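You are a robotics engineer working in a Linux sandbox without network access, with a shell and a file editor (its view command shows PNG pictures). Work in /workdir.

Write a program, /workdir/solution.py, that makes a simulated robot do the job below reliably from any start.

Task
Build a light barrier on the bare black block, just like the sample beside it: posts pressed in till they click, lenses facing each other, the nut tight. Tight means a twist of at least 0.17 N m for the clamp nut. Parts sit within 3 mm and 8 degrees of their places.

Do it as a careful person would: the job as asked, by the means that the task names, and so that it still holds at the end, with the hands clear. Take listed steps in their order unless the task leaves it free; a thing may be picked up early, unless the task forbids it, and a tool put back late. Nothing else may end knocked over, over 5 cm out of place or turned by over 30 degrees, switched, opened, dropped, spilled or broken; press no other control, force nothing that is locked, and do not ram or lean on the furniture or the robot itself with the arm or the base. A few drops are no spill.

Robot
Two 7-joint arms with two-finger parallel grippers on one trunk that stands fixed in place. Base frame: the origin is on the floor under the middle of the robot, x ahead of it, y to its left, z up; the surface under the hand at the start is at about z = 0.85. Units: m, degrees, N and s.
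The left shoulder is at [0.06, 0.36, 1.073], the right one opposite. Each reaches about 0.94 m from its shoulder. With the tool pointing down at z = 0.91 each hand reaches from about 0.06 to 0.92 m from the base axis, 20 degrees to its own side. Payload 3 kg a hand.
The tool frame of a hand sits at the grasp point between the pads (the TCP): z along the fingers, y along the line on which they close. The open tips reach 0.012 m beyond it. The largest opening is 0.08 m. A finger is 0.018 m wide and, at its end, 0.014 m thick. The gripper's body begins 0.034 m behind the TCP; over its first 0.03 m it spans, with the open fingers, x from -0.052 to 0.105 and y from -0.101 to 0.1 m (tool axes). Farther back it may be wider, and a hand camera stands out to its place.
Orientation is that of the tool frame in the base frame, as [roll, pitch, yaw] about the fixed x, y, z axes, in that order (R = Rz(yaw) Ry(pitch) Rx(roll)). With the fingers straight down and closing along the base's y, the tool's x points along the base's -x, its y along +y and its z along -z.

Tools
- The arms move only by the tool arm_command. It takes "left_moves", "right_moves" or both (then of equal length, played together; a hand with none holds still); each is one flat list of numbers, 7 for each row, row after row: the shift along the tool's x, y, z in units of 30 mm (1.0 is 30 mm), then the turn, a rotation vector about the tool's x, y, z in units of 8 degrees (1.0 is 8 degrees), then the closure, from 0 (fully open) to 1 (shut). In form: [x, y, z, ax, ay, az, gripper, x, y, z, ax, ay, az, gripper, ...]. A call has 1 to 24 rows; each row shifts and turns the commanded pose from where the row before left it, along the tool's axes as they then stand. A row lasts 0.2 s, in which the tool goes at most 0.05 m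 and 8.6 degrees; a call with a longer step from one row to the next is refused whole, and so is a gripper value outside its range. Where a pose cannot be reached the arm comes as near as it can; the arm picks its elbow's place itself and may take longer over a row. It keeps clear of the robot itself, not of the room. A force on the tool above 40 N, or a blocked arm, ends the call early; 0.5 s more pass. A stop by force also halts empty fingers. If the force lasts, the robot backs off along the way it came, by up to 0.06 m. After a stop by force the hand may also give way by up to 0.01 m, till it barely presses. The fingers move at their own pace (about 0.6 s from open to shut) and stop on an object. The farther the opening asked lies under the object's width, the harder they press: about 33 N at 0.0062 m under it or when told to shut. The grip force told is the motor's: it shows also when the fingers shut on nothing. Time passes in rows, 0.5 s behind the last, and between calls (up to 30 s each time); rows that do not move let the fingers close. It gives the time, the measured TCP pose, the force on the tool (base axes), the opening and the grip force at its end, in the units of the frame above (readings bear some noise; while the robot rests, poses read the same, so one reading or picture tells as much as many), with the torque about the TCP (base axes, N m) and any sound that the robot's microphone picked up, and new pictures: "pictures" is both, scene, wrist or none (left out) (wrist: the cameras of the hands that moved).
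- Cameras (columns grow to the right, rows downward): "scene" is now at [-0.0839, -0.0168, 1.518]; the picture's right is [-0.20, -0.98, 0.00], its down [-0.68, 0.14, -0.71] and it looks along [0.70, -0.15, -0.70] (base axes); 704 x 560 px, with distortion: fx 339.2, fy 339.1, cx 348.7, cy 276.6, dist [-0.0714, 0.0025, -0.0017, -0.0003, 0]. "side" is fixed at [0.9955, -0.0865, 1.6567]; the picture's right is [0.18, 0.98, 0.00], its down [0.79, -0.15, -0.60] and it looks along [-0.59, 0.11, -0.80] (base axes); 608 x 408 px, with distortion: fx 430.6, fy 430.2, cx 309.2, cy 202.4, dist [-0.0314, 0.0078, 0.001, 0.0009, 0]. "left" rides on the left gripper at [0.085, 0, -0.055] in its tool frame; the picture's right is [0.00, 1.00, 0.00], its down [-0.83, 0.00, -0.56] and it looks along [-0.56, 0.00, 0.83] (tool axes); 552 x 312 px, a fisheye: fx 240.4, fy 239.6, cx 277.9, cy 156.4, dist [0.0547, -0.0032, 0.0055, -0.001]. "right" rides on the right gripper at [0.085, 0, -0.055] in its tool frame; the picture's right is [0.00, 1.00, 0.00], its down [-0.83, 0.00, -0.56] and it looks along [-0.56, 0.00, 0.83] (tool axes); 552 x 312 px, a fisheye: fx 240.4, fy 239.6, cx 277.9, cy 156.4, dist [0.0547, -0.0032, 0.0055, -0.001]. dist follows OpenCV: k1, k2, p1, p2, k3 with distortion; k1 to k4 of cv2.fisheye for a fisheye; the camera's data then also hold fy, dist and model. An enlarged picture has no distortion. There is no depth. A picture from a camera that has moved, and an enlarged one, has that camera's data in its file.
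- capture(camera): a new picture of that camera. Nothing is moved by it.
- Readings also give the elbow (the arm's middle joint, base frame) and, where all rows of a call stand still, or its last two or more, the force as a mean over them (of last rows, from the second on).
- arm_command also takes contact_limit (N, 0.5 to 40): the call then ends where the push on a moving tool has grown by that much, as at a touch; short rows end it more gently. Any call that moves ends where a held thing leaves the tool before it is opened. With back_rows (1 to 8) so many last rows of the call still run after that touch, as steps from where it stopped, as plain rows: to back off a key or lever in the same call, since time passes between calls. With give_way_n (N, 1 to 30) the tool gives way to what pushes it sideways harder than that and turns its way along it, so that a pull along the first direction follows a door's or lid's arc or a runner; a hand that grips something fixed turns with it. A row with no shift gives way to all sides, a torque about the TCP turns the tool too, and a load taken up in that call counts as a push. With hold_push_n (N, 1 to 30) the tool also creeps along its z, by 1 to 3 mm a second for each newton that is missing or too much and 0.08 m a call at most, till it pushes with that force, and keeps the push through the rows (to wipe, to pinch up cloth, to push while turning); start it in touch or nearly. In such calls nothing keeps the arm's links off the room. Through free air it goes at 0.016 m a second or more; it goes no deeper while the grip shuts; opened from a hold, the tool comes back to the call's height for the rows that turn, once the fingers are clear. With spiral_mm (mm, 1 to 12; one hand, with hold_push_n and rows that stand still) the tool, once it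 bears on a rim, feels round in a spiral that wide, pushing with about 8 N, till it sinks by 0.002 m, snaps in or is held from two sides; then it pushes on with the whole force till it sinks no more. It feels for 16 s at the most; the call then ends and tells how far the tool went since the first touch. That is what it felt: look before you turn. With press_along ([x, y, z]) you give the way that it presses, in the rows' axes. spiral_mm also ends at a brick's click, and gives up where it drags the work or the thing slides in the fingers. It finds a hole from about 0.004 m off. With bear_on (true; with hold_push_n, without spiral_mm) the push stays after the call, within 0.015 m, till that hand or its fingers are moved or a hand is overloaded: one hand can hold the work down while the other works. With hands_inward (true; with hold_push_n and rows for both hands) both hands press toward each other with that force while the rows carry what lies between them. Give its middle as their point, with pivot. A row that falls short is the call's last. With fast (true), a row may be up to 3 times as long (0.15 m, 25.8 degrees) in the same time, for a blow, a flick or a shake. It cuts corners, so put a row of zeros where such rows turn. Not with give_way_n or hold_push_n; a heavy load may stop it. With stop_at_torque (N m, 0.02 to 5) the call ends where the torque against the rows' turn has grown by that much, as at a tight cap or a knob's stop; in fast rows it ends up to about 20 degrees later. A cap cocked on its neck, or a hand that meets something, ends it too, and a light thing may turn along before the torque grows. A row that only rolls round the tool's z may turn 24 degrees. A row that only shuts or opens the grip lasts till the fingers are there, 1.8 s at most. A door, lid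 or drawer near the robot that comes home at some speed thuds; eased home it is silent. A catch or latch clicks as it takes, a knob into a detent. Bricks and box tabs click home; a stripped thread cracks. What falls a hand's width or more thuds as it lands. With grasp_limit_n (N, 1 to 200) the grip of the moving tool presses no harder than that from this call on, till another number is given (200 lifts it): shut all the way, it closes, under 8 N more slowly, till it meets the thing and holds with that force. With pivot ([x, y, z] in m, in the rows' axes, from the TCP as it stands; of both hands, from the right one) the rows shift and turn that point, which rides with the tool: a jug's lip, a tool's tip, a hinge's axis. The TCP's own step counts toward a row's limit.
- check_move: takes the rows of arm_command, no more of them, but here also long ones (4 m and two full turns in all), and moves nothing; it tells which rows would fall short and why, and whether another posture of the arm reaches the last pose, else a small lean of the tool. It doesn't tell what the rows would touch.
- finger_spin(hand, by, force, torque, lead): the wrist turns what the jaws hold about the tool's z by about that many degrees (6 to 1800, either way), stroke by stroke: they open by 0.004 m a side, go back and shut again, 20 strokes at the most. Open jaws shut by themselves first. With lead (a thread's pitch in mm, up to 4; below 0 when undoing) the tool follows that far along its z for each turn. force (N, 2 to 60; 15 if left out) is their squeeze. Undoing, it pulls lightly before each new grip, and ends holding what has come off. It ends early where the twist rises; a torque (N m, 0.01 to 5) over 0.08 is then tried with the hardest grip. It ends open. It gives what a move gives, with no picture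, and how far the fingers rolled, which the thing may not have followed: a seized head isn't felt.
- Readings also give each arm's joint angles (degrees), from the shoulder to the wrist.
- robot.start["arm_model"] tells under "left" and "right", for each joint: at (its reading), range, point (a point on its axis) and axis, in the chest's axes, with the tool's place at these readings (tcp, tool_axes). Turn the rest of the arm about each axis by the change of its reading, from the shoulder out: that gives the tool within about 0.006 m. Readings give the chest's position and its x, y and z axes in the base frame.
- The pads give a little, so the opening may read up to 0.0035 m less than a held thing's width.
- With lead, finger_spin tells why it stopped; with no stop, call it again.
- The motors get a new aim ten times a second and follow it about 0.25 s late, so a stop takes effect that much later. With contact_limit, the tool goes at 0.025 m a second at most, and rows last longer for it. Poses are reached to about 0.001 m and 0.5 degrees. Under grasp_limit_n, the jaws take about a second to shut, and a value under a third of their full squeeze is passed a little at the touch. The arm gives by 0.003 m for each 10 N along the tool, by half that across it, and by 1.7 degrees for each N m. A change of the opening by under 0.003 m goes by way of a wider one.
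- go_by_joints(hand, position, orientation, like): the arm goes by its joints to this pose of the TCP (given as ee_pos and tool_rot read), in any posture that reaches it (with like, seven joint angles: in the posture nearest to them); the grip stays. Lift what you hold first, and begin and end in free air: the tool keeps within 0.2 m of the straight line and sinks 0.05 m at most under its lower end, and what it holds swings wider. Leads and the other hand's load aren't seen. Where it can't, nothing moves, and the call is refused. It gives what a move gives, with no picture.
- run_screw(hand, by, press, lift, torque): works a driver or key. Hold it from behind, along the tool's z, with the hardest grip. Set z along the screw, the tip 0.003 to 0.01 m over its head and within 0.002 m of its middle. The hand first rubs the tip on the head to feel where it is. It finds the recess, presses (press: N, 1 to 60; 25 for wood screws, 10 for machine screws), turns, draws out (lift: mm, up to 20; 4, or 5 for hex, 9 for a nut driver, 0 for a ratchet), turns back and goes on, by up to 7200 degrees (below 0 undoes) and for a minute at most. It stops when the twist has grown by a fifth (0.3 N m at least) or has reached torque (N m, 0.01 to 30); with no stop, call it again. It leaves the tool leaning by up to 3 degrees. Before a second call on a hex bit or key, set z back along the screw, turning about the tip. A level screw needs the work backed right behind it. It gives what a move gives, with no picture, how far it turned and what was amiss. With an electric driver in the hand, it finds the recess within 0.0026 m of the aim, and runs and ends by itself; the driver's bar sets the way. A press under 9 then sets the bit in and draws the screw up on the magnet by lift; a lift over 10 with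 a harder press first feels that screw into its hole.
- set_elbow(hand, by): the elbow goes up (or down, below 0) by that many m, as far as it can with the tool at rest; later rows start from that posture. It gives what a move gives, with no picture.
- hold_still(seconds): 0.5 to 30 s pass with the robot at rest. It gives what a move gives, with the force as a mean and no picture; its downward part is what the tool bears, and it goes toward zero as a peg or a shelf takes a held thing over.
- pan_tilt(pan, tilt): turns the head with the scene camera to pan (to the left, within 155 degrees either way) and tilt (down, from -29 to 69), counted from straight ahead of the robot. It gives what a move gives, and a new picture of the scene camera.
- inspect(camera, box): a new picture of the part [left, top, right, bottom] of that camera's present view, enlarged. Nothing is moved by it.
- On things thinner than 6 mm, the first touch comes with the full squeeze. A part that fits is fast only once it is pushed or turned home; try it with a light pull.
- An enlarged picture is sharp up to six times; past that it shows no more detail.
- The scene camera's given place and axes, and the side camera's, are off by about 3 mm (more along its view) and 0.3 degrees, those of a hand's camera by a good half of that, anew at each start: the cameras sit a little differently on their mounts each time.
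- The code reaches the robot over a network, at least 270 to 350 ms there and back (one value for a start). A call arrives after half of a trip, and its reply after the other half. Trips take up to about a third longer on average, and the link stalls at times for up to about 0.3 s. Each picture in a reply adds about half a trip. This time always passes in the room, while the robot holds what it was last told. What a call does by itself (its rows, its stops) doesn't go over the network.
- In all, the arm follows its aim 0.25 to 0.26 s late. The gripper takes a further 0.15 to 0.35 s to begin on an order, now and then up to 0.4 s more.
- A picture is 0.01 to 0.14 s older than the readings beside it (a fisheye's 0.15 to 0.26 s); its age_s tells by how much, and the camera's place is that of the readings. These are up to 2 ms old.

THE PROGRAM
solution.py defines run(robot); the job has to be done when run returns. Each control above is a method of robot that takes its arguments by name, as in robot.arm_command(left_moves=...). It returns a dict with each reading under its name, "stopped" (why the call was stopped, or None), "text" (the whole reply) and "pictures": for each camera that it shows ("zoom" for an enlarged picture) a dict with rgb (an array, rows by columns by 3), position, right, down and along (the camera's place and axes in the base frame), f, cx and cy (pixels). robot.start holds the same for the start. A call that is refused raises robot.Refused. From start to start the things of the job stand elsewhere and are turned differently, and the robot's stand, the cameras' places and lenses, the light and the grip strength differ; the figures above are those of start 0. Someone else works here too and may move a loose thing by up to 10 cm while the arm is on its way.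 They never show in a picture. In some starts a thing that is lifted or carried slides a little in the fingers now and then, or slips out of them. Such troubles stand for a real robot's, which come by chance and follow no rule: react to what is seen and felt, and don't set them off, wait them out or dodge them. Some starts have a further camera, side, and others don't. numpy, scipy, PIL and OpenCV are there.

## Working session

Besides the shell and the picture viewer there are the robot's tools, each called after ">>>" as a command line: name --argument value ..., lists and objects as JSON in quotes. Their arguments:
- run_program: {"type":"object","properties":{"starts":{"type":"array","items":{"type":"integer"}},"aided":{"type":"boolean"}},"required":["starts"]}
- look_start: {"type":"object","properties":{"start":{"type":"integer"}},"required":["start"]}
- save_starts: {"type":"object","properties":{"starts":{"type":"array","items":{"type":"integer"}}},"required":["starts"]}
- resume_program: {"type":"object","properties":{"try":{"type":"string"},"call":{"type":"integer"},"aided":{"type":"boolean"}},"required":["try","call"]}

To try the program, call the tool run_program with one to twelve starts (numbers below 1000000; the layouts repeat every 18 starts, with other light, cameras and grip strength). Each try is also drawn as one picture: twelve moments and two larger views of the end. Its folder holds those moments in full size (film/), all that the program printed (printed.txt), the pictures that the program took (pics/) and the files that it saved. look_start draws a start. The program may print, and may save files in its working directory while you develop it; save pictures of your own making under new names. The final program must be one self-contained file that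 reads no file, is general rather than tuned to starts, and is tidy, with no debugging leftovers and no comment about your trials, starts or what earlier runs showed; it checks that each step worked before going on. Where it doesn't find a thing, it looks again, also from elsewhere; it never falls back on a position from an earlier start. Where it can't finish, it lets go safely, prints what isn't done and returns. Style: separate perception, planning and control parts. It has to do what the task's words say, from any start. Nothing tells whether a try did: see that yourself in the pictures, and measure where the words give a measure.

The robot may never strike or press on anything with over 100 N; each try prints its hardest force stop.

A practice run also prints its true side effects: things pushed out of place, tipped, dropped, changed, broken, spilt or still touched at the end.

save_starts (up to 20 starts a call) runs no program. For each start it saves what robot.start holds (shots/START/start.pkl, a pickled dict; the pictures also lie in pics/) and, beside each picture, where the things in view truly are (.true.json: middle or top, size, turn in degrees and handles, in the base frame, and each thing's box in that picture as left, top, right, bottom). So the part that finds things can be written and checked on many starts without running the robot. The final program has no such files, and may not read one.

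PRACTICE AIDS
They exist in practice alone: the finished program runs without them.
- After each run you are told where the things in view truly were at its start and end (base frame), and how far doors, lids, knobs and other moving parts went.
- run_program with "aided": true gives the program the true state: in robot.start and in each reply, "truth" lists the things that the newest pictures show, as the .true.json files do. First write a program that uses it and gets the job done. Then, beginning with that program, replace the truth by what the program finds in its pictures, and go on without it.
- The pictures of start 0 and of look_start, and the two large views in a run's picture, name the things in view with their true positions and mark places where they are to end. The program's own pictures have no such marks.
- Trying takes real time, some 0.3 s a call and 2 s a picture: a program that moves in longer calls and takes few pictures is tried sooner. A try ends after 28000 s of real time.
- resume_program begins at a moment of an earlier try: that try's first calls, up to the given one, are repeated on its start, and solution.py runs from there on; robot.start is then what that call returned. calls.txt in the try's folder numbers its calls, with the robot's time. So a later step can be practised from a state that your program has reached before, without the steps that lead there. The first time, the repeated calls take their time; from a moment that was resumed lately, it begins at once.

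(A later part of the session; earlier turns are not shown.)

View /workdir/pics/m0.png

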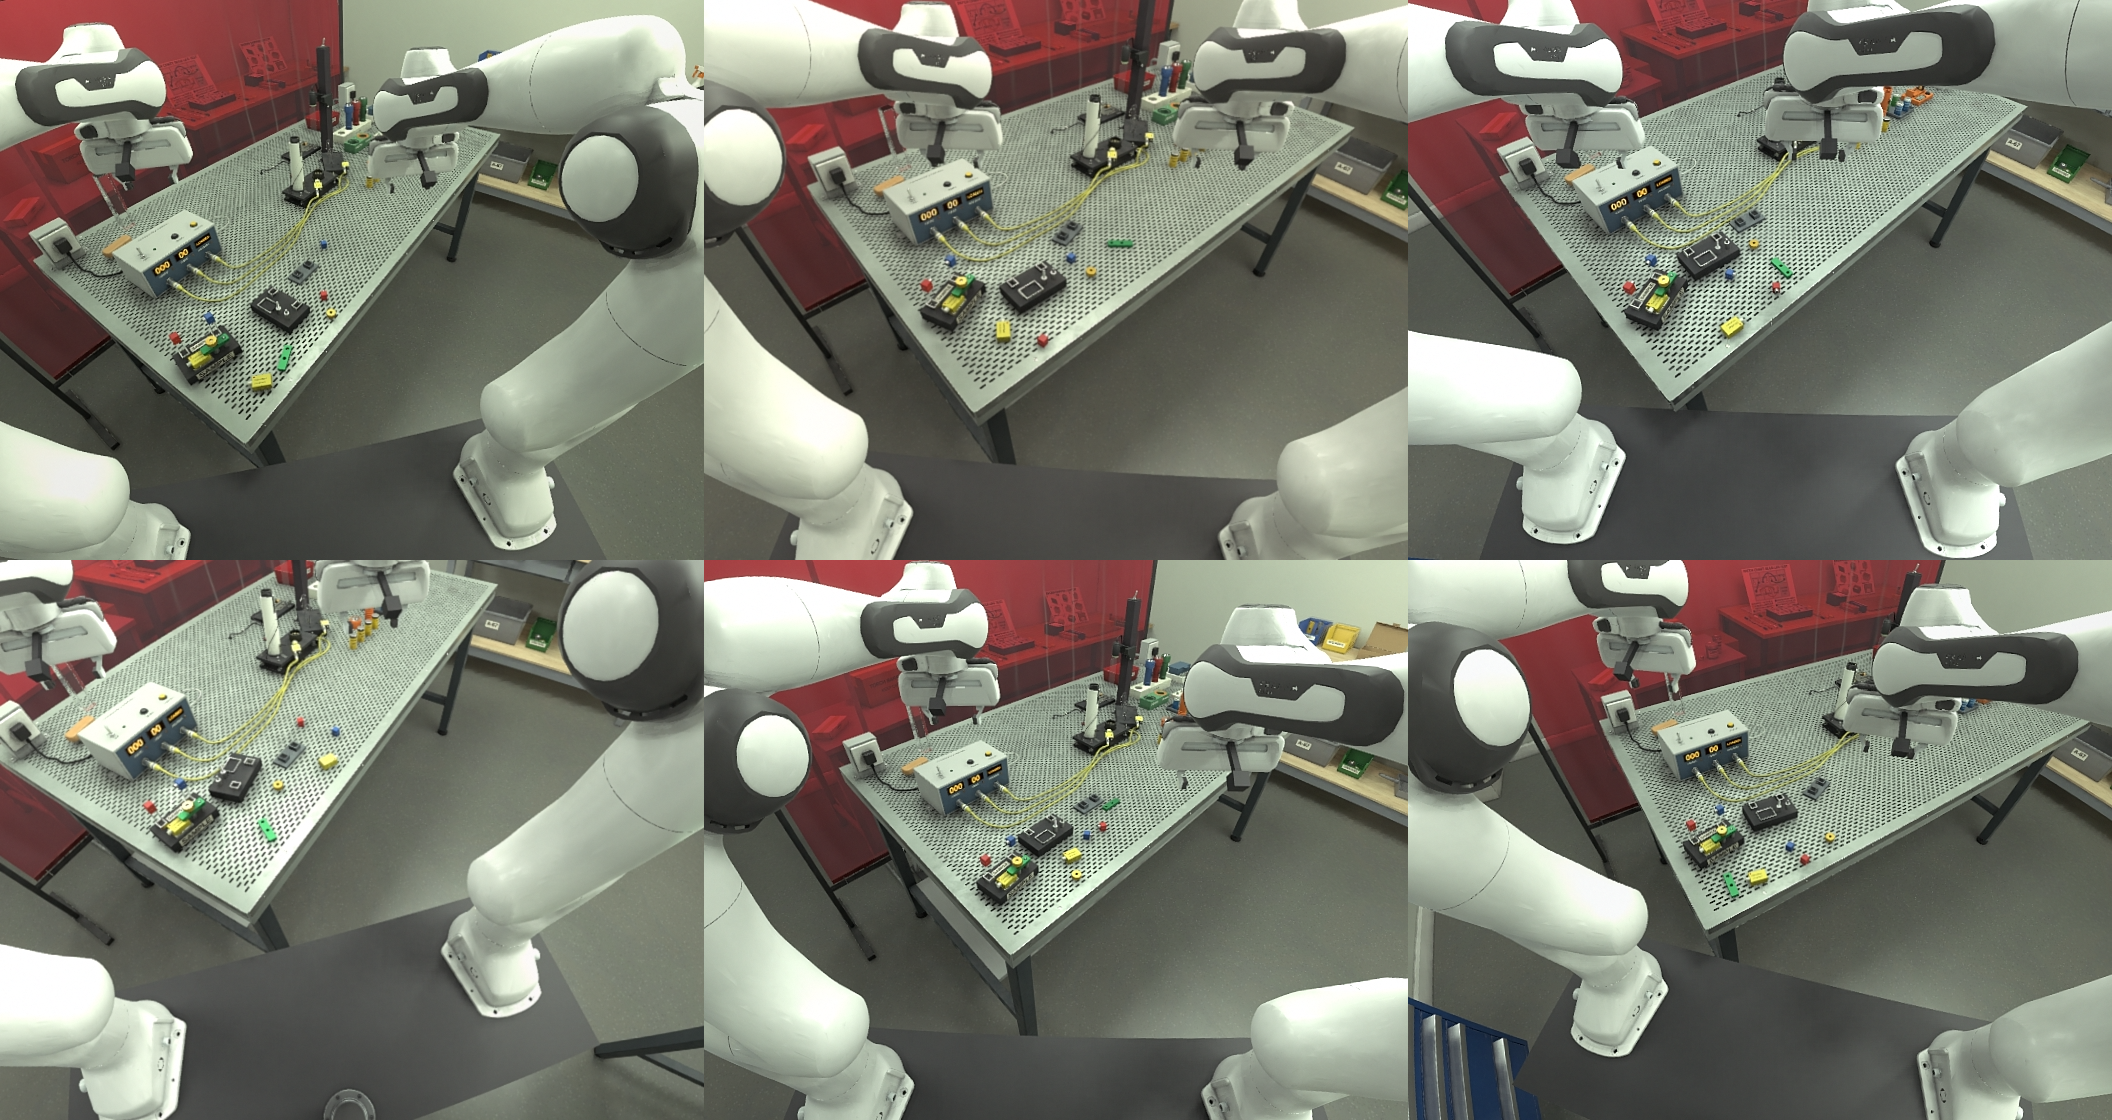

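```bash
mkdir -p /workdir/dev; cd /workdir; cat > dev/base.py <<'EOF'
import numpy as np, cv2, pickle
from scipy.spatial.transform import Rotation as Rot

def down(yaw):
    """tool down; yaw = heading (deg) of the tool's -x axis (the way the hand camera looks)"""
    return Rot.from_euler('xyz', [180, 0, 180 + yaw], degrees=True).as_matrix()

class Arm:
    def __init__(s, robot, side):
        s.robot, s.side = robot, side
        s.grip = 0.0
        s.update(robot.start)
    def update(s, r):
        s.r = r
        s.p = np.array(r[s.side + '_ee_pos'], float)
        s.R = Rot.from_euler('xyz', r[s.side + '_tool_rot'], degrees=True).as_matrix()
        s.F = np.array(r[s.side + '_ft_force'], float)
        s.T = np.array(r[s.side + '_wrist_torque'], float)
        s.w = r[s.side + '_grip_width']
        s.q = r[s.side + '_joint angles']
        return r
    def rows(s, p, R, step=0.04, turn=8.0, p0=None, R0=None):
        p0 = s.p if p0 is None else p0
        R0 = s.R if R0 is None else R0
        d = np.asarray(p) - p0
        rv = Rot.from_matrix(R0.T @ R).as_rotvec()
        n = int(max(1, np.ceil(np.linalg.norm(d) / step), np.ceil(np.degrees(np.linalg.norm(rv)) / turn)))
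        out = []
        for i in range(n):
            Ri = R0 @ Rot.from_rotvec(rv * i / n).as_matrix()
            out.append(list(Ri.T @ d / n / 0.03) + list(np.degrees(rv) / n / 8) + [s.grip])
        return out
    def cmd(s, rows, **kw):
        r = s.robot.arm_command(**{s.side + '_moves': [float(v) for row in rows for v in row]}, **kw)
        return s.update(r)
    def move(s, p, R=None, step=0.04, turn=8.0, **kw):
        rows = s.rows(p, s.R if R is None else R, step, turn)
        for i in range(0, len(rows), 24):
            r = s.cmd(rows[i:i + 24], **kw)
            if r['stopped']: break
        return r

def project(c, P):
    P = np.atleast_2d(P) - c['position']
    x, y, z = P @ c['right'], P @ c['down'], P @ c['along']
    m = c.get('model')
    fy = c.get('fy', c['f'])
    if m == 'fisheye':
        r = np.hypot(x, y) + 1e-12
        th = np.arctan2(r, z); k = c['dist']
        td = th * (1 + k[0]*th**2 + k[1]*th**4 + k[2]*th**6 + k[3]*th**8)
        u, v = x / r * td, y / r * td
    else:
        u, v = x / z, y / z
        if m == 'radial':
            k1, k2, p1, p2, k3 = c['dist']; r2 = u*u + v*v
            g = 1 + k1*r2 + k2*r2**2 + k3*r2**3
            u, v = u*g + 2*p1*u*v + p2*(r2 + 2*u*u), v*g + p1*(r2 + 2*v*v) + 2*p2*u*v
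    return np.stack([c['f'] * u + c['cx'], fy * v + c['cy']], 1)
EOF
cat > dev/ex1.py <<'EOF'
def run(robot):
    T = {t['name']: t for t in robot.start['truth']} if isinstance(robot.start['truth'], list) else None
    print(robot.start['truth'])
    log = []
    def zoom(cam, c, P, half):
        u, v = project(c, np.array(P))[0]
        H, W = c['rgb'].shape[:2]
        box = [int(max(0, u - half)), int(max(0, v - half * H / W)), int(min(W, u + half)), int(min(H, v + half * H / W))]
        r = robot.inspect(camera=cam, box=box)
        z = r['pictures']['zoom']
        print(cam, box, {k: (v.shape if k == 'rgb' else v) for k, v in z.items()}, r['text'])
        log.append(z)
    sc = robot.start['pictures']['scene']
    zoom('scene', sc, T['sample barrier']['centre'], 58)
    zoom('scene', sc, T['barrier block']['centre'], 58)
    zoom('scene', sc, T['post holder']['centre'], 58)
    zoom('scene', sc, T['barrier block']['centre'], 150)
    L = Arm(robot, 'left')
    for name, yaw, h in [('sample barrier', 0, 1.03), ('sample barrier', 40, 1.0), ('sample barrier', -60, 1.0), ('barrier block', -40, 1.0), ('barrier block', 0, 0.98), ('post holder', 0, 0.98)]:
        P = np.array(T[name]['centre'])
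        r = L.move([P[0], P[1], h], down(yaw))
        print(r['text'])
        c = robot.capture(camera='left')['pictures']['left']
        zoom('left', c, P, 170)
    pickle.dump(log, open('log.pkl', 'wb'))
EOF
cat dev/base.py dev/ex1.py > solution.py
```

```text
(no output)
```

>>> run_program --starts '[0]' --aided true

```text
start 0: the program ran to its end; ended at 24 s after 22 calls; force stops 0; side effects: none; picture: runs/002_start0/film.png
truly, at the start (base frame, m): barrier block middle [0.491, 0.044, 0.884], turned -136.0 degrees; sender head middle [0.521, -0.072, 0.86], turned -3.0 degrees; receiver head middle [0.731, -0.104, 0.86], turned 8.0 degrees; fibre amplifier middle [0.297, 0.101, 0.859], turned -91.0 degrees; clamp strap middle [0.351, 0.044, 0.854], turned -20.0 degrees; acrylic post middle [0.607, -0.013, 0.888], turned -45.0 degrees; acrylic post middle [0.641, -0.046, 0.888], turned -45.0 degrees; clamp nut middle [0.453, -0.08, 0.857], turned -53.0 degrees; controller power switch middle [0.664, 0.382, 0.973], turned to 18.0 degrees (shut -18.0, open 18.0); zero button middle [0.732, 0.308, 0.959], slid to -0.0 (shut 0.0, open 0.003); bulb test button middle [0.778, 0.262, 0.959], slid to -0.0 (shut 0.0, open 0.003); seat cable plug middle [0.665, 0.266, 0.878], turned -45.0 degrees; gate cable plug middle [0.618, 0.314, 0.878], turned -45.0 degrees; holder cable plug middle [0.713, 0.218, 0.878], turned -45.0 degrees; post holder middle [0.624, -0.03, 0.86], turned -45.0 degrees; sample barrier middle [0.389, 0.215, 0.9], turned -58.0 degrees
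truly, at the end (base frame, m): barrier block middle [0.491, 0.044, 0.884], turned -136.0 degrees; sender head middle [0.521, -0.072, 0.86], turned -3.0 degrees; receiver head middle [0.731, -0.104, 0.86], turned 8.0 degrees; fibre amplifier middle [0.297, 0.101, 0.859], turned -91.0 degrees; clamp strap middle [0.351, 0.044, 0.854], turned -20.0 degrees; acrylic post middle [0.607, -0.013, 0.888], turned -45.0 degrees; acrylic post middle [0.641, -0.046, 0.888], turned -45.0 degrees; clamp nut middle [0.453, -0.08, 0.857], turned -53.0 degrees; post holder middle [0.624, -0.03, 0.86], turned -45.0 degrees; holder sensor cable middle [0.802, 0.025, 0.861]; gate sensor cable middle [0.817, -0.015, 0.857]; seat sensor cable middle [0.861, -0.04, 0.855]; holder cable plug middle [0.713, 0.218, 0.878], turned -45.0 degrees; seat cable plug middle [0.665, 0.266, 0.878], turned -45.0 degrees; bulb test button middle [0.778, 0.262, 0.959], slid to -0.0 (shut 0.0, open 0.003); sample barrier middle [0.389, 0.215, 0.9], turned -58.0 degrees
truly, parts that move: controller power switch turns from -18 (shut) to 18 (open) degrees: 18 at the start, 18 to 18 on the way, 18 at the end; zero button slides from 0 (shut) to 3 (open) mm: -0 at the start, -0 to -0 on the way, -0 at the end; bulb test button slides from 0 (shut) to 3 (open) mm: -0 at the start, -0 to -0 on the way, -0 at the end
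'right': array([ 0.6427,  0.766 , -0.0011]), 'down': array([ 0.6325, -0.5299,  0.5649]), 'along': array([ 0.4321, -0.3638, -0.8252]), 'f': 299.2, 'cx': 280.1, 'cy': 342.9, 'age_s': 0.161, 'rgb': (552, 552, 3)} 1.24 times; it has an f, cx and cy of its own
t: 19.8
left_ee_pos: [0.4892, 0.0446, 0.9796]
left_tool_rot: [-180.0, -0.1, -179.7]
left_ft_force: [0.5, -0.5, 0.0]
left_wrist_torque: [0.01, 0.0, 0.0]
left_grip_width: 0.0799
left_grasp_force: 0.0
left_joint angles: [26.4, 4.1, 9.9, 128.0, -0.8, 48.0, 37.1]
left_elbow: [0.1482, 0.3007, 1.3824]
right_ee_pos: [0.5861, -0.3004, 1.117]
right_tool_rot: [180.0, 0.0, -179.9]
right_ft_force: [0.3, -1.1, 0.0]
right_wrist_torque: [0.01, 0.0, 0.0]
right_grip_width: 0.0801
right_grasp_force: 0.0
right_joint angles: [5.1, -4.9, 1.3, 117.4, 0.1, 67.5, 6.3]
right_elbow: [0.113, -0.3564, 1.3966]
left joints allow a turn about the tool's z of: [240.0, -80.0]
chest position: [0.0, 0.0, 1.0731]
chest axes: [[1.0, 0.0, 0.0], [0.0, 1.0, 0.0], [0.0, 0.0, 1.0]]
head pan, tilt: [-11.8, 44.4]
left [108, 42, 448, 234] {'position': array([0.4048, 0.0431, 1.0342]), 'right': array([-3.8e-03,  1.0e+00, -2.0e-04]), 'down': array([0.8276, 0.0032, 0.5613]), 'along': array([ 0.5613,  0.002 , -0.8276]), 'f': 309.1, 'cx': 275.6, 'cy': 308.5, 'age_s': 0.188, 'rgb': (552, 552, 3)} 1.29 times; it has an f, cx and cy of its own
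t: 22.6
left_ee_pos: [0.6217, -0.0298, 0.9806]
left_tool_rot: [179.9, -0.3, -179.8]
left_ft_force: [0.2, 0.3, 0.7]
left_wrist_torque: [0.0, -0.05, 0.02]
left_grip_width: 0.0799
left_grasp_force: 0.0
left_joint angles: [27.5, 29.0, 8.7, 91.6, -4.7, 60.1, 37.7]
left_elbow: [0.2528, 0.2454, 1.311]
right_ee_pos: [0.5859, -0.3002, 1.1172]
right_tool_rot: [180.0, 0.0, -179.9]
right_ft_force: [0.0, -0.3, 0.2]
right_wrist_torque: [-0.02, -0.03, -0.02]
right_grip_width: 0.0801
right_grasp_force: 0.0
right_joint angles: [5.1, -4.9, 1.3, 117.4, 0.1, 67.5, 6.3]
right_elbow: [0.113, -0.3564, 1.3966]
left joints allow a turn about the tool's z of: [270.0, -90.0]
chest position: [-0.0002, 0.0002, 1.0731]
chest axes: [[1.0, 0.0, 0.0002], [0.0, 1.0, -0.0002], [-0.0002, 0.0002, 1.0]]
head pan, tilt: [-11.8, 44.4]
left [109, 27, 449, 219] {'position': array([ 0.5374, -0.0317,  1.0356]), 'right': array([-3.6e-03,  1.0e+00, -5.0e-04]), 'down': array([0.8276, 0.0032, 0.5613]), 'along': array([ 0.5613,  0.0016, -0.8276]), 'f': 301.8, 'cx': 273.4, 'cy': 334.3, 'age_s': 0.189, 'rgb': (552, 552, 3)} 1.26 times; it has an f, cx and cy of its own
```

```bash
cd /workdir; ls -R runs/002_start0; cat runs/002_start0/calls.txt; head -c 3500 runs/002_start0/printed.txt | tail -c 1200; grep -a "times" runs/002_start0/printed.txt | cut -c1-400
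```

```text
runs/002_start0:
calls.txt
film
film.png
log.pkl
pics
printed.txt
solution.py

runs/002_start0/film:
00_0s.png
01_0s.png
02_6s.png
03_6s.png
04_6s.png
05_12s.png
06_12s.png
07_20s.png
08_20s.png
09_20s.png
10_24s.png
11_24s.png

runs/002_start0/pics:
000_left.json
000_left.png
000_right.json
000_right.png
000_scene.json
000_scene.png
000_side.json
000_side.png
001_zoom.json
001_zoom.png
002_zoom.json
002_zoom.png
003_zoom.json
003_zoom.png
004_zoom.json
004_zoom.png
006_left.json
006_left.png
007_zoom.json
007_zoom.png
010_left.json
010_left.png
011_zoom.json
011_zoom.png
014_left.json
014_left.png
015_zoom.json
015_zoom.png
017_left.json
017_left.png
018_zoom.json
018_zoom.png
021_left.json
021_left.png
022_zoom.json
022_zoom.png
024_left.json
024_left.png
025_zoom.json
025_zoom.png
1 0.2 s inspect
2 0.8 s inspect
3 1.3 s inspect
4 1.9 s inspect
5 4.6 s arm_command
6 5.0 s capture
7 5.6 s inspect
8 7.7 s arm_command
9 8.0 s capture
10 8.5 s inspect
11 12.2 s arm_command
12 12.5 s capture
13 13.0 s inspect
14 15.9 s arm_command
15 16.3 s capture
16 16.8 s inspect
17 19.8 s arm_command
18 20.2 s capture
19 20.8 s inspect
20 22.6 s arm_command
21 22.9 s capture
22 23.4 s inspect
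p_z': [0.85, 0.87]}, {'name': 'sample barrier', 'centre': [0.389, 0.215, 0.9], 'size': [0.13, 0.08, 0.1], 'yaw': -58.0, 'tilt': 0, 'foot_top_z': [0.85, 0.95]}]
scene [142, 299, 258, 391] {'position': array([-0.0839, -0.0167,  1.518 ]), 'right': array([-0.2041, -0.979 ,  0.    ]), 'down': array([-0.6846,  0.1427, -0.7149]), 'along': array([ 0.6998, -0.1459, -0.6993]), 'f': 1932.4, 'cx': 1223.3, 'cy': -122.2, 'age_s': 0.023, 'rgb': (563, 704, 3)} 5.70 times; it has an f, cx and cy of its own
scene [219, 258, 335, 350] {'position': array([-0.0839, -0.0167,  1.518 ]), 'right': array([-0.2041, -0.979 ,  0.    ]), 'down': array([-0.6846,  0.1427, -0.7149]), 'along': array([ 0.6998, -0.1459, -0.6993]), 'f': 2023.8, 'cx': 785.4, 'cy': 114.9, 'age_s': 0.028, 'rgb': (563, 704, 3)} 5.97 times; it has an f, cx and cy of its own
scene [244, 224, 360, 317] {'position': array([-0.0839, -0.0167,  1.518 ]), 'right': array([-0.2041, -0.979 ,  0.    ]), 'down': array([-0.6846,  0.1427, -0.7149]), 'along': array([ 0.6998, -0.1459, -0.6993]), 'f': 2037.6, 'cx': 635.0, 'cy': 318.1, 'age_s': 0.024, 'rgb': (563, 704, 3)} 6.01 times; it has an f, cx and cy of its own
scene [127, 184, 427, 423] {'position':scene [142, 299, 258, 391] {'position': array([-0.0839, -0.0167,  1.518 ]), 'right': array([-0.2041, -0.979 ,  0.    ]), 'down': array([-0.6846,  0.1427, -0.7149]), 'along': array([ 0.6998, -0.1459, -0.6993]), 'f': 1932.4, 'cx': 1223.3, 'cy': -122.2, 'age_s': 0.023, 'rgb': (563, 704, 3)} 5.70 times; it has an f, cx and cy of its own
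scene [219, 258, 335, 350] {'position': array([-0.0839, -0.0167,  1.518 ]), 'right': array([-0.2041, -0.979 ,  0.    ]), 'down': array([-0.6846,  0.1427, -0.7149]), 'along': array([ 0.6998, -0.1459, -0.6993]), 'f': 2023.8, 'cx': 785.4, 'cy': 114.9, 'age_s': 0.028, 'rgb': (563, 704, 3)} 5.97 times; it has an f, cx and cy of its own
scene [244, 224, 360, 317] {'position': array([-0.0839, -0.0167,  1.518 ]), 'right': array([-0.2041, -0.979 ,  0.    ]), 'down': array([-0.6846,  0.1427, -0.7149]), 'along': array([ 0.6998, -0.1459, -0.6993]), 'f': 2037.6, 'cx': 635.0, 'cy': 318.1, 'age_s': 0.024, 'rgb': (563, 704, 3)} 6.01 times; it has an f, cx and cy of its own
scene [127, 184, 427, 423] {'position': array([-0.0839, -0.0167,  1.518 ]), 'right': array([-0.2041, -0.979 ,  0.    ]), 'down': array([-0.6846,  0.1427, -0.7149]), 'along': array([ 0.6998, -0.1459, -0.6993]), 'f': 763.4, 'cx': 524.1, 'cy': 215.7, 'age_s': 0.036, 'rgb': (563, 704, 3)} 2.25 times; it has an f, cx and cy of its own
left [109, 17, 449, 209] {'position': array([0.3065, 0.2138, 1.0852]), 'right': array([-1.e-04,  1.e+00,  6.e-04]), 'down': array([ 8.267e-01, -3.000e-04,  5.626e-01]), 'along': array([ 5.626e-01,  6.000e-04, -8.267e-01]), 'f': 296.5, 'cx': 273.4, 'cy': 351.0, 'age_s': 0.165, 'rgb': (552, 552, 3)} 1.23 times; it has an f, cx and cy of its own
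left [108, 40, 448, 232] {'position': array([0.3225, 0.1587, 1.0551]), 'right': array([-0.6383,  0.7698,  0.0031]), 'down': array([0.6385, 0.5271, 0.5608]), 'along': array([ 0.4301,  0.3599, -0.8279]), 'f': 308.2, 'cx': 275.7, 'cy': 312.0, 'age_s': 0.174, 'rgb': (552, 552, 3)} 1.28 times; it has an f, cx and cy of its own
left [107, 36, 447, 228] {'position': array([0.347 , 0.2874, 1.0554]), 'right': array([0.8672, 0.4979, 0.0023]), 'down': array([ 0.4116, -0.7194,  0.5594]), 'along': array([ 0.2803, -0.4842, -0.8289]), 'f': 306.2, 'cx': 277.8, 'cy': 319.0, 'age_s': 0.17, 'rgb': (552, 552, 3)} 1.27 times; it has an f, cx and cy of its own
left [106, 22, 446, 214] {'position': array([0.4293, 0.0969, 1.0559]), 'right': array([ 0.6427,  0.766 , -0.0011]), 'down': array([ 0.6325, -0.5299,  0.5649]), 'along': array([ 0.4321, -0.3638, -0.8252]), 'f': 299.2, 'cx': 280.1, 'cy': 342.9, 'age_s': 0.161, 'rgb': (552, 552, 3)} 1.24 times; it has an f, cx and cy of its own
left [108, 42, 448, 234] {'position': array([0.4048, 0.0431, 1.0342]), 'right': array([-3.8e-03,  1.0e+00, -2.0e-04]), 'down': array([0.8276, 0.0032, 0.5613]), 'along': array([ 0.5613,  0.002 , -0.8276]), 'f': 309.1, 'cx': 275.6, 'cy': 308.5, 'age_s': 0.188, 'rgb': (552, 552, 3)} 1.29 times; it has an f, cx and cy of its own
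left [109, 27, 449, 219] {'position': array([ 0.5374, -0.0317,  1.0356]), 'right': array([-3.6e-03,  1.0e+00, -5.0e-04]), 'down': array([0.8276, 0.0032, 0.5613]), 'along': array([ 0.5613,  0.0016, -0.8276]), 'f': 301.8, 'cx': 273.4, 'cy': 334.3, 'age_s': 0.189, 'rgb': (552, 552, 3)} 1.26 times; it has an f, cx and cy of its own
```

View /workdir/runs/002_start0/pics/001_zoom.png

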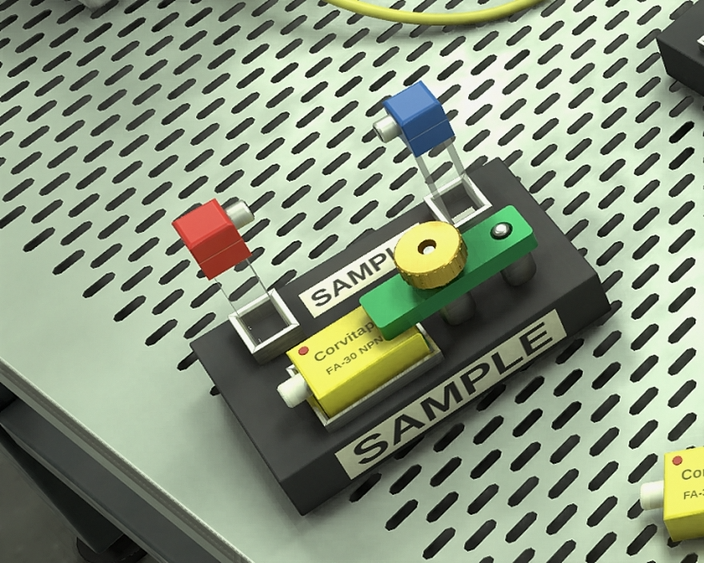

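View /workdir/runs/002_start0/pics/002_zoom.png

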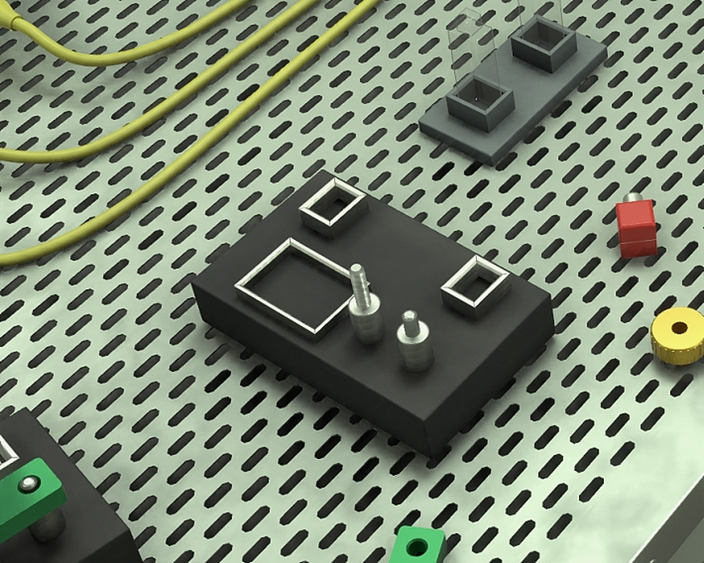

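```bash
cd /workdir; cat > dev/mont.py <<'EOF'
import sys
from PIL import Image, ImageDraw
def mont(files,out,cols=3,maxw=2000):
    ims=[Image.open(f).convert('RGB') for f in files]
    w=max(i.width for i in ims);h=max(i.height for i in ims)
    rows=(len(ims)+cols-1)//cols
    W=Image.new('RGB',(w*cols,h*rows))
    for k,i in enumerate(ims):
        W.paste(i,((k%cols)*w,(k//cols)*h))
        ImageDraw.Draw(W).text(((k%cols)*w+3,(k//cols)*h+3),files[k].split('/')[-1],fill=(255,255,0))
    if W.width>maxw: W=W.resize((maxw,int(W.height*maxw/W.width)),Image.LANCZOS)
    W.save(out)
if __name__=='__main__':
    mont(sys.argv[3:],sys.argv[1],int(sys.argv[2]))
EOF
P=runs/002_start0/pics; python3 dev/mont.py pics/a.png 3 $P/007_zoom.png $P/011_zoom.png $P/015_zoom.png $P/018_zoom.png $P/022_zoom.png $P/025_zoom.png
```

```text
(no output)
```

View /workdir/pics/a.png

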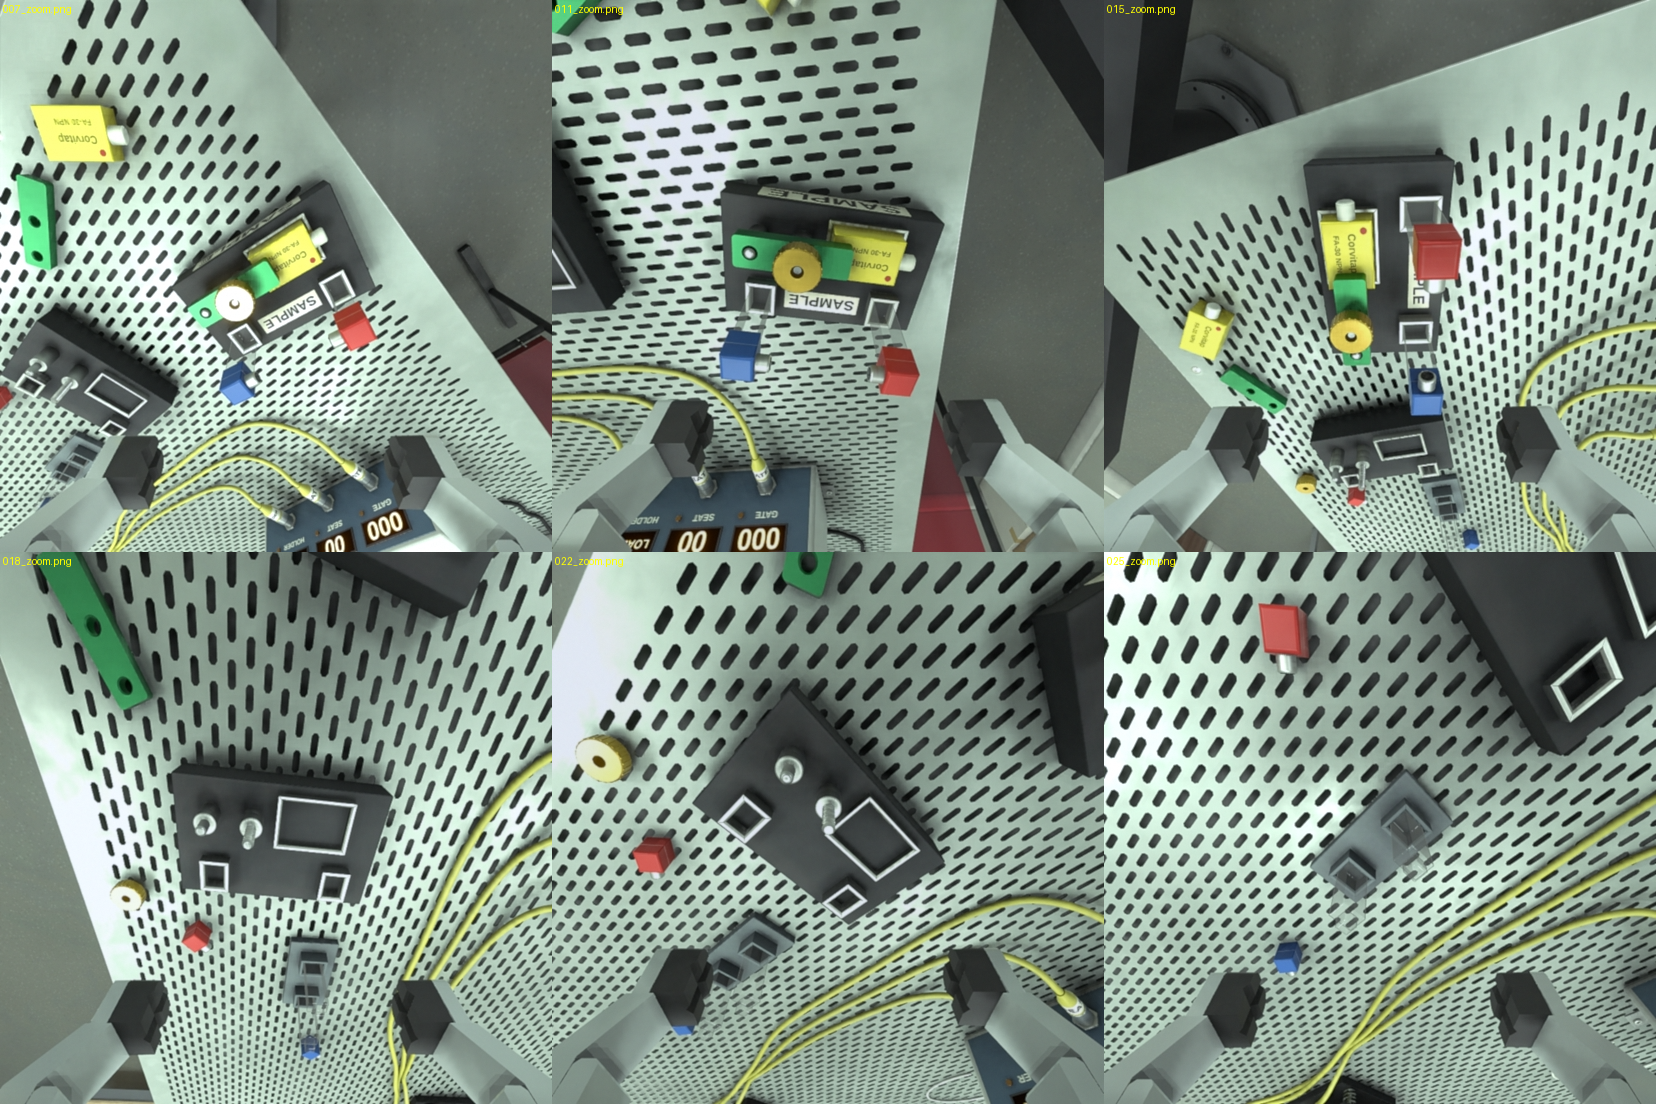

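```bash
cd /workdir; python3 -c "
from PIL import Image
import json
W=Image.new('RGB',(6*330,3*330))
for s in range(18):
    im=Image.open(f'shots/{s}/pics/000_scene.png')
    t=[x for x in json.load(open(f'shots/{s}/pics/000_scene.true.json'))['things'] if x['name']=='sample barrier'][0]
    b=t['box'];cx,cy=(b[0]+b[2])//2,(b[1]+b[3])//2
    W.paste(im.crop((cx-55,cy-55,cx+55,cy+55)).resize((330,330),Image.LANCZOS),((s%6)*330,(s//6)*330))
W.save('pics/a.png')
"
cat > dev/ex2.py <<'EOF'
def run(robot):
    T = {t['name']: t for t in robot.start['truth']}
    log = []
    def zoom(cam, c, P, half, tag):
        u, v = project(c, np.array(P))[0]
        H, W = c['rgb'].shape[:2]
        box = [int(max(0, u - half)), int(max(0, v - half)), int(min(W, u + half)), int(min(H, v + half))]
        r = robot.inspect(camera=cam, box=box)
        z = r['pictures']['zoom']; z['tag'] = tag
        print(len(log), tag, box, z['f'])
        log.append(z)
    L = Arm(robot, 'left')
    def view(P, yaw, dist, half, tag, tilt=0):
        R = down(yaw) @ Rot.from_euler('y', tilt, degrees=True).as_matrix()
        cam = np.array([0.085, 0, -0.055]); al = np.array([-0.5626, 0, 0.8267])
        p = np.array(P) - R @ (cam + al * dist)
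        if L.p[2] < 1.0: L.move(L.p * [1, 1, 0] + [0, 0, 1.0])
        L.move([p[0], p[1], max(p[2], 1.0)], R)
        r = L.move(p, R)
        r = L.move(p, R, pictures='wrist')
        print(tag, p, L.p, r['stopped'])
        zoom('left', r['pictures']['left'], P, half, tag)
    for yaw in (32, -58, 100):
        view(np.array(T['sample barrier']['centre']), yaw, 0.2, 100, 'sample')
    for yaw in (-46, 44, 100):
        view(np.array(T['barrier block']['centre']), yaw, 0.16, 110, 'block')
    for yaw in (-45, 45, 0):
        view(np.array(T['post holder']['centre']) + [0, 0, 0.025], yaw, 0.16, 75, 'holder')
    for n in ('sender head', 'clamp nut', 'clamp strap', 'fibre amplifier'):
        for yaw in (-20, 70):
            view(np.array(T[n]['centre']), yaw, 0.15, 46 if 'head' in n or 'nut' in n else 60, n)
    pickle.dump(log, open('log.pkl', 'wb'))
EOF
cat dev/base.py dev/ex2.py > solution.py
```

```text
(no output)
```

View /workdir/pics/a.png

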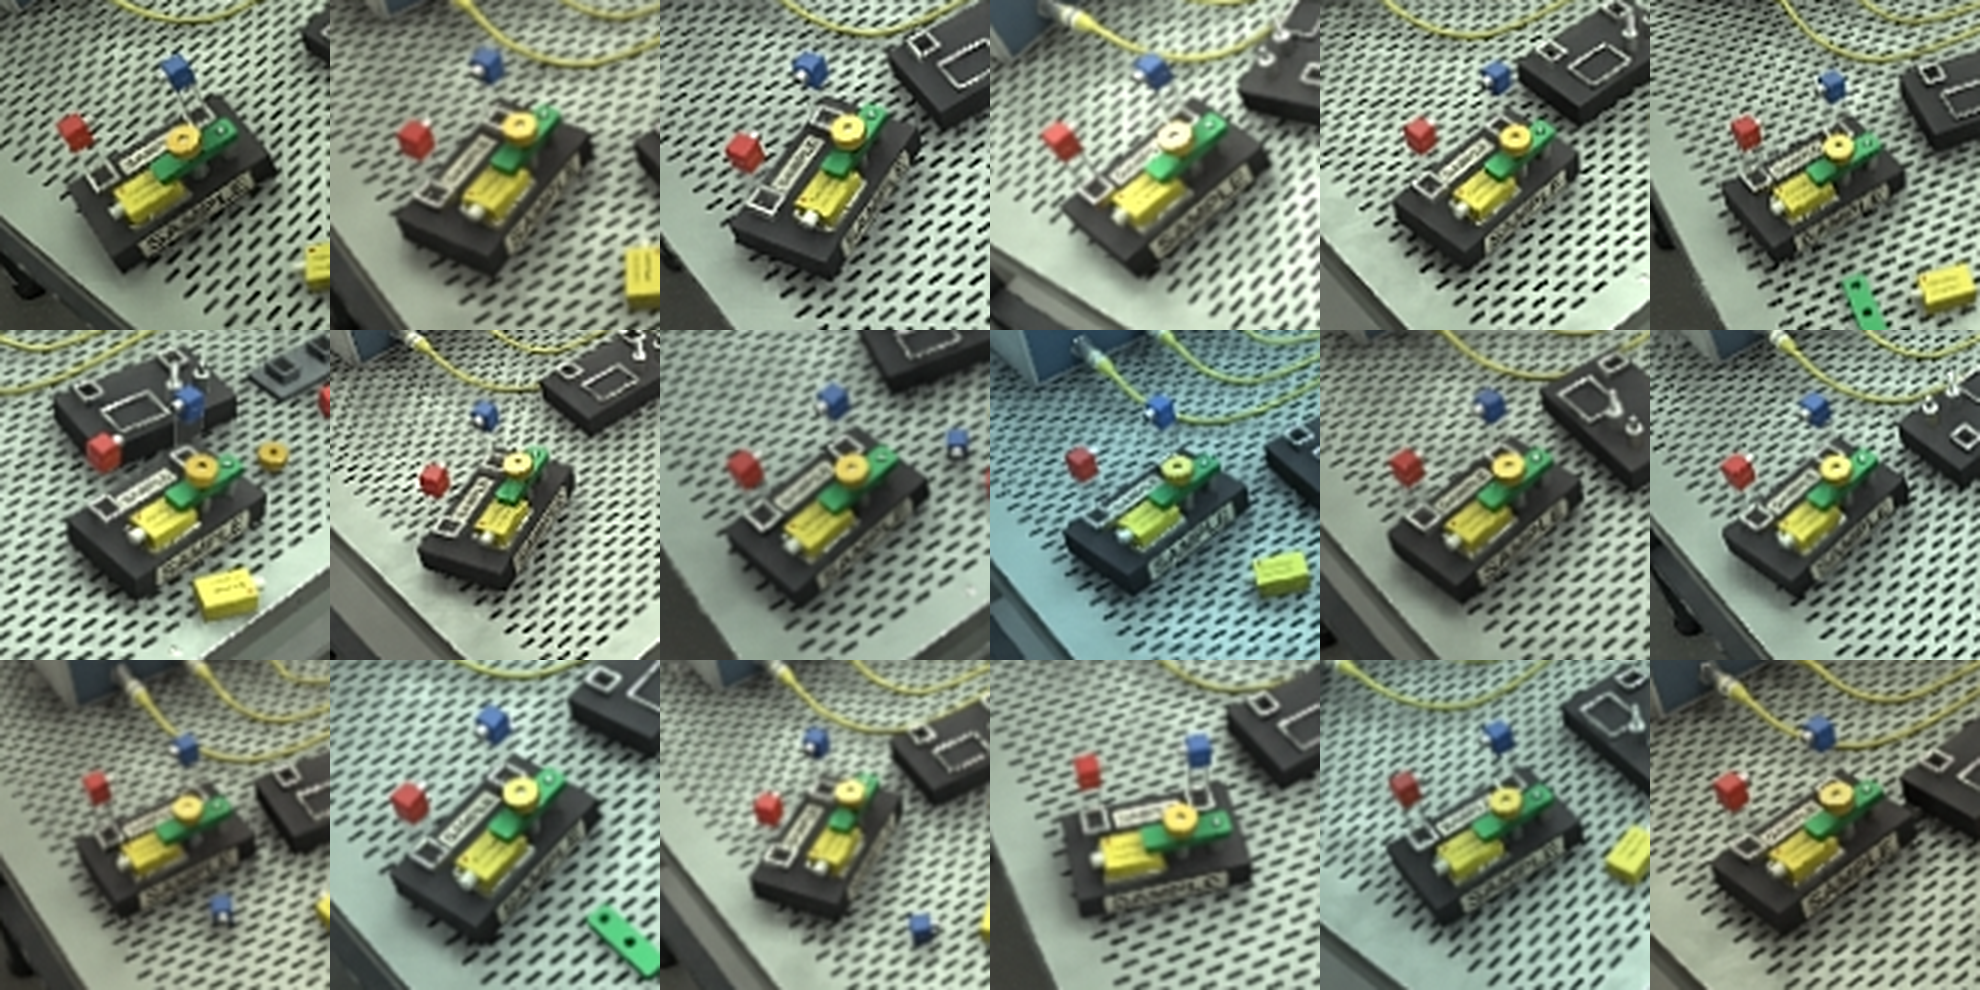

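>>> run_program --starts '[0]' --aided true

```text
start 0: the program ran to its end; ended at 124 s after 81 calls; force stops 0; side effects: none; picture: runs/003_start0/film.png
truly, at the start (base frame, m): barrier block middle [0.491, 0.044, 0.884], turned -136.0 degrees; sender head middle [0.521, -0.072, 0.86], turned -3.0 degrees; receiver head middle [0.731, -0.104, 0.86], turned 8.0 degrees; fibre amplifier middle [0.297, 0.101, 0.859], turned -91.0 degrees; clamp strap middle [0.351, 0.044, 0.854], turned -20.0 degrees; acrylic post middle [0.607, -0.013, 0.888], turned -45.0 degrees; acrylic post middle [0.641, -0.046, 0.888], turned -45.0 degrees; clamp nut middle [0.453, -0.08, 0.857], turned -53.0 degrees; controller power switch middle [0.664, 0.382, 0.973], turned to 18.0 degrees (shut -18.0, open 18.0); zero button middle [0.732, 0.308, 0.959], slid to -0.0 (shut 0.0, open 0.003); bulb test button middle [0.778, 0.262, 0.959], slid to -0.0 (shut 0.0, open 0.003); seat cable plug middle [0.665, 0.266, 0.878], turned -45.0 degrees; gate cable plug middle [0.618, 0.314, 0.878], turned -45.0 degrees; holder cable plug middle [0.713, 0.218, 0.878], turned -45.0 degrees; post holder middle [0.624, -0.03, 0.86], turned -45.0 degrees; sample barrier middle [0.389, 0.215, 0.9], turned -58.0 degrees
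truly, at the end (base frame, m): barrier block middle [0.491, 0.044, 0.884], turned -136.0 degrees; sender head middle [0.521, -0.072, 0.86], turned -3.0 degrees; receiver head middle [0.731, -0.104, 0.86], turned 8.0 degrees; fibre amplifier middle [0.297, 0.101, 0.859], turned -91.0 degrees; clamp strap middle [0.351, 0.044, 0.854], turned -20.0 degrees; acrylic post middle [0.607, -0.013, 0.888], turned -45.0 degrees; acrylic post middle [0.641, -0.046, 0.888], turned -45.0 degrees; clamp nut middle [0.453, -0.08, 0.857], turned -53.0 degrees; sample barrier middle [0.389, 0.215, 0.9], turned -58.0 degrees; post holder middle [0.624, -0.03, 0.86], turned -45.0 degrees; gate cable plug middle [0.618, 0.314, 0.878], turned -45.0 degrees; seat cable plug middle [0.665, 0.266, 0.878], turned -45.0 degrees; holder cable plug middle [0.713, 0.218, 0.878], turned -45.0 degrees; gate sensor cable middle [0.817, -0.015, 0.857]
truly, parts that move: controller power switch turns from -18 (shut) to 18 (open) degrees: 18 at the start, 18 to 18 on the way, 18 at the end; zero button slides from 0 (shut) to 3 (open) mm: -0 at the start, -0 to -0 on the way, -0 at the end; bulb test button slides from 0 (shut) to 3 (open) mm: -0 at the start, -0 to -0 on the way, -0 at the end
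sample [0.36566172 0.20041662 1.01034   ] [0.3651 0.2    1.0104] None
0 sample [180, 57, 380, 257] 595.1
sample [0.37441662 0.23833828 1.01034   ] [0.3746 0.2383 1.0112] None
1 sample [177, 54, 377, 254] 595.7
sample [0.3937788  0.18789809 1.01034   ] [0.3937 0.1877 1.0104] None
2 sample [178, 58, 378, 258] 596.4
block [0.48751559 0.04760821 0.961272  ] [0.4878 0.0478 0.9609] None
3 block [167, 46, 387, 266] 529.0
block [0.48739179 0.04051559 0.961272  ] [0.4865 0.0408 0.9613] None
4 block [167, 47, 387, 267] 529.0
block [0.49187102 0.0390602  0.961272  ] [0.491  0.0384 0.9605] None
5 block [167, 50, 387, 270] 529.0
holder [ 0.62045315 -0.02645315  0.962272  ] [ 0.62   -0.0268  0.9628] None
6 holder [204, 79, 354, 229] 832.5
holder [ 0.62045315 -0.03354685  0.962272  ] [ 0.6202 -0.0337  0.9612] None
7 holder [204, 84, 354, 234] 833.1
holder [ 0.618984 -0.03      0.962272] [ 0.6191 -0.0308  0.962 ] None
8 holder [206, 80, 356, 230] 831.8
sender head [ 0.52157321 -0.07220863  0.929005  ] [ 0.5196 -0.072   0.9284] None
9 sender head [234, 112, 326, 204] 1406.4
sender head [ 0.52120863 -0.07142679  0.929005  ] [ 0.5211 -0.0725  0.9281] None
10 sender head [233, 114, 325, 206] 1406.4
clamp nut [ 0.45357321 -0.08020863  0.926005  ] [ 0.454  -0.0802  0.9265] None
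11 clamp nut [233, 108, 325, 200] 1408.3
clamp nut [ 0.45320863 -0.07942679  0.926005  ] [ 0.4532 -0.0798  0.9259] None
12 clamp nut [234, 112, 326, 204] 1406.4
clamp strap [0.35157321 0.04379137 0.923005  ] [0.3516 0.0435 0.9221] None
13 clamp strap [219, 96, 339, 216] 1062.7
clamp strap [0.35120863 0.04457321 0.923005  ] [0.3522 0.0438 0.9233] None
14 clamp strap [221, 98, 341, 218] 1061.7
fibre amplifier [0.29757321 0.10079137 0.928005  ] [0.2987 0.1002 0.9292] None
15 fibre amplifier [220, 93, 340, 213] 1061.7
fibre amplifier [0.29720863 0.10157321 0.928005  ] [0.2978 0.1021 0.9276] None
16 fibre amplifier [220, 97, 340, 217] 1062.7
```

```bash
cd /workdir; P=runs/003_start0/pics; Z=($(ls $P/*zoom.png)); python3 dev/mont.py pics/a.png 3 ${Z[@]:0:9};  python3 dev/mont.py pics/b.png 4 ${Z[@]:9:8}
```

```text
(no output)
```

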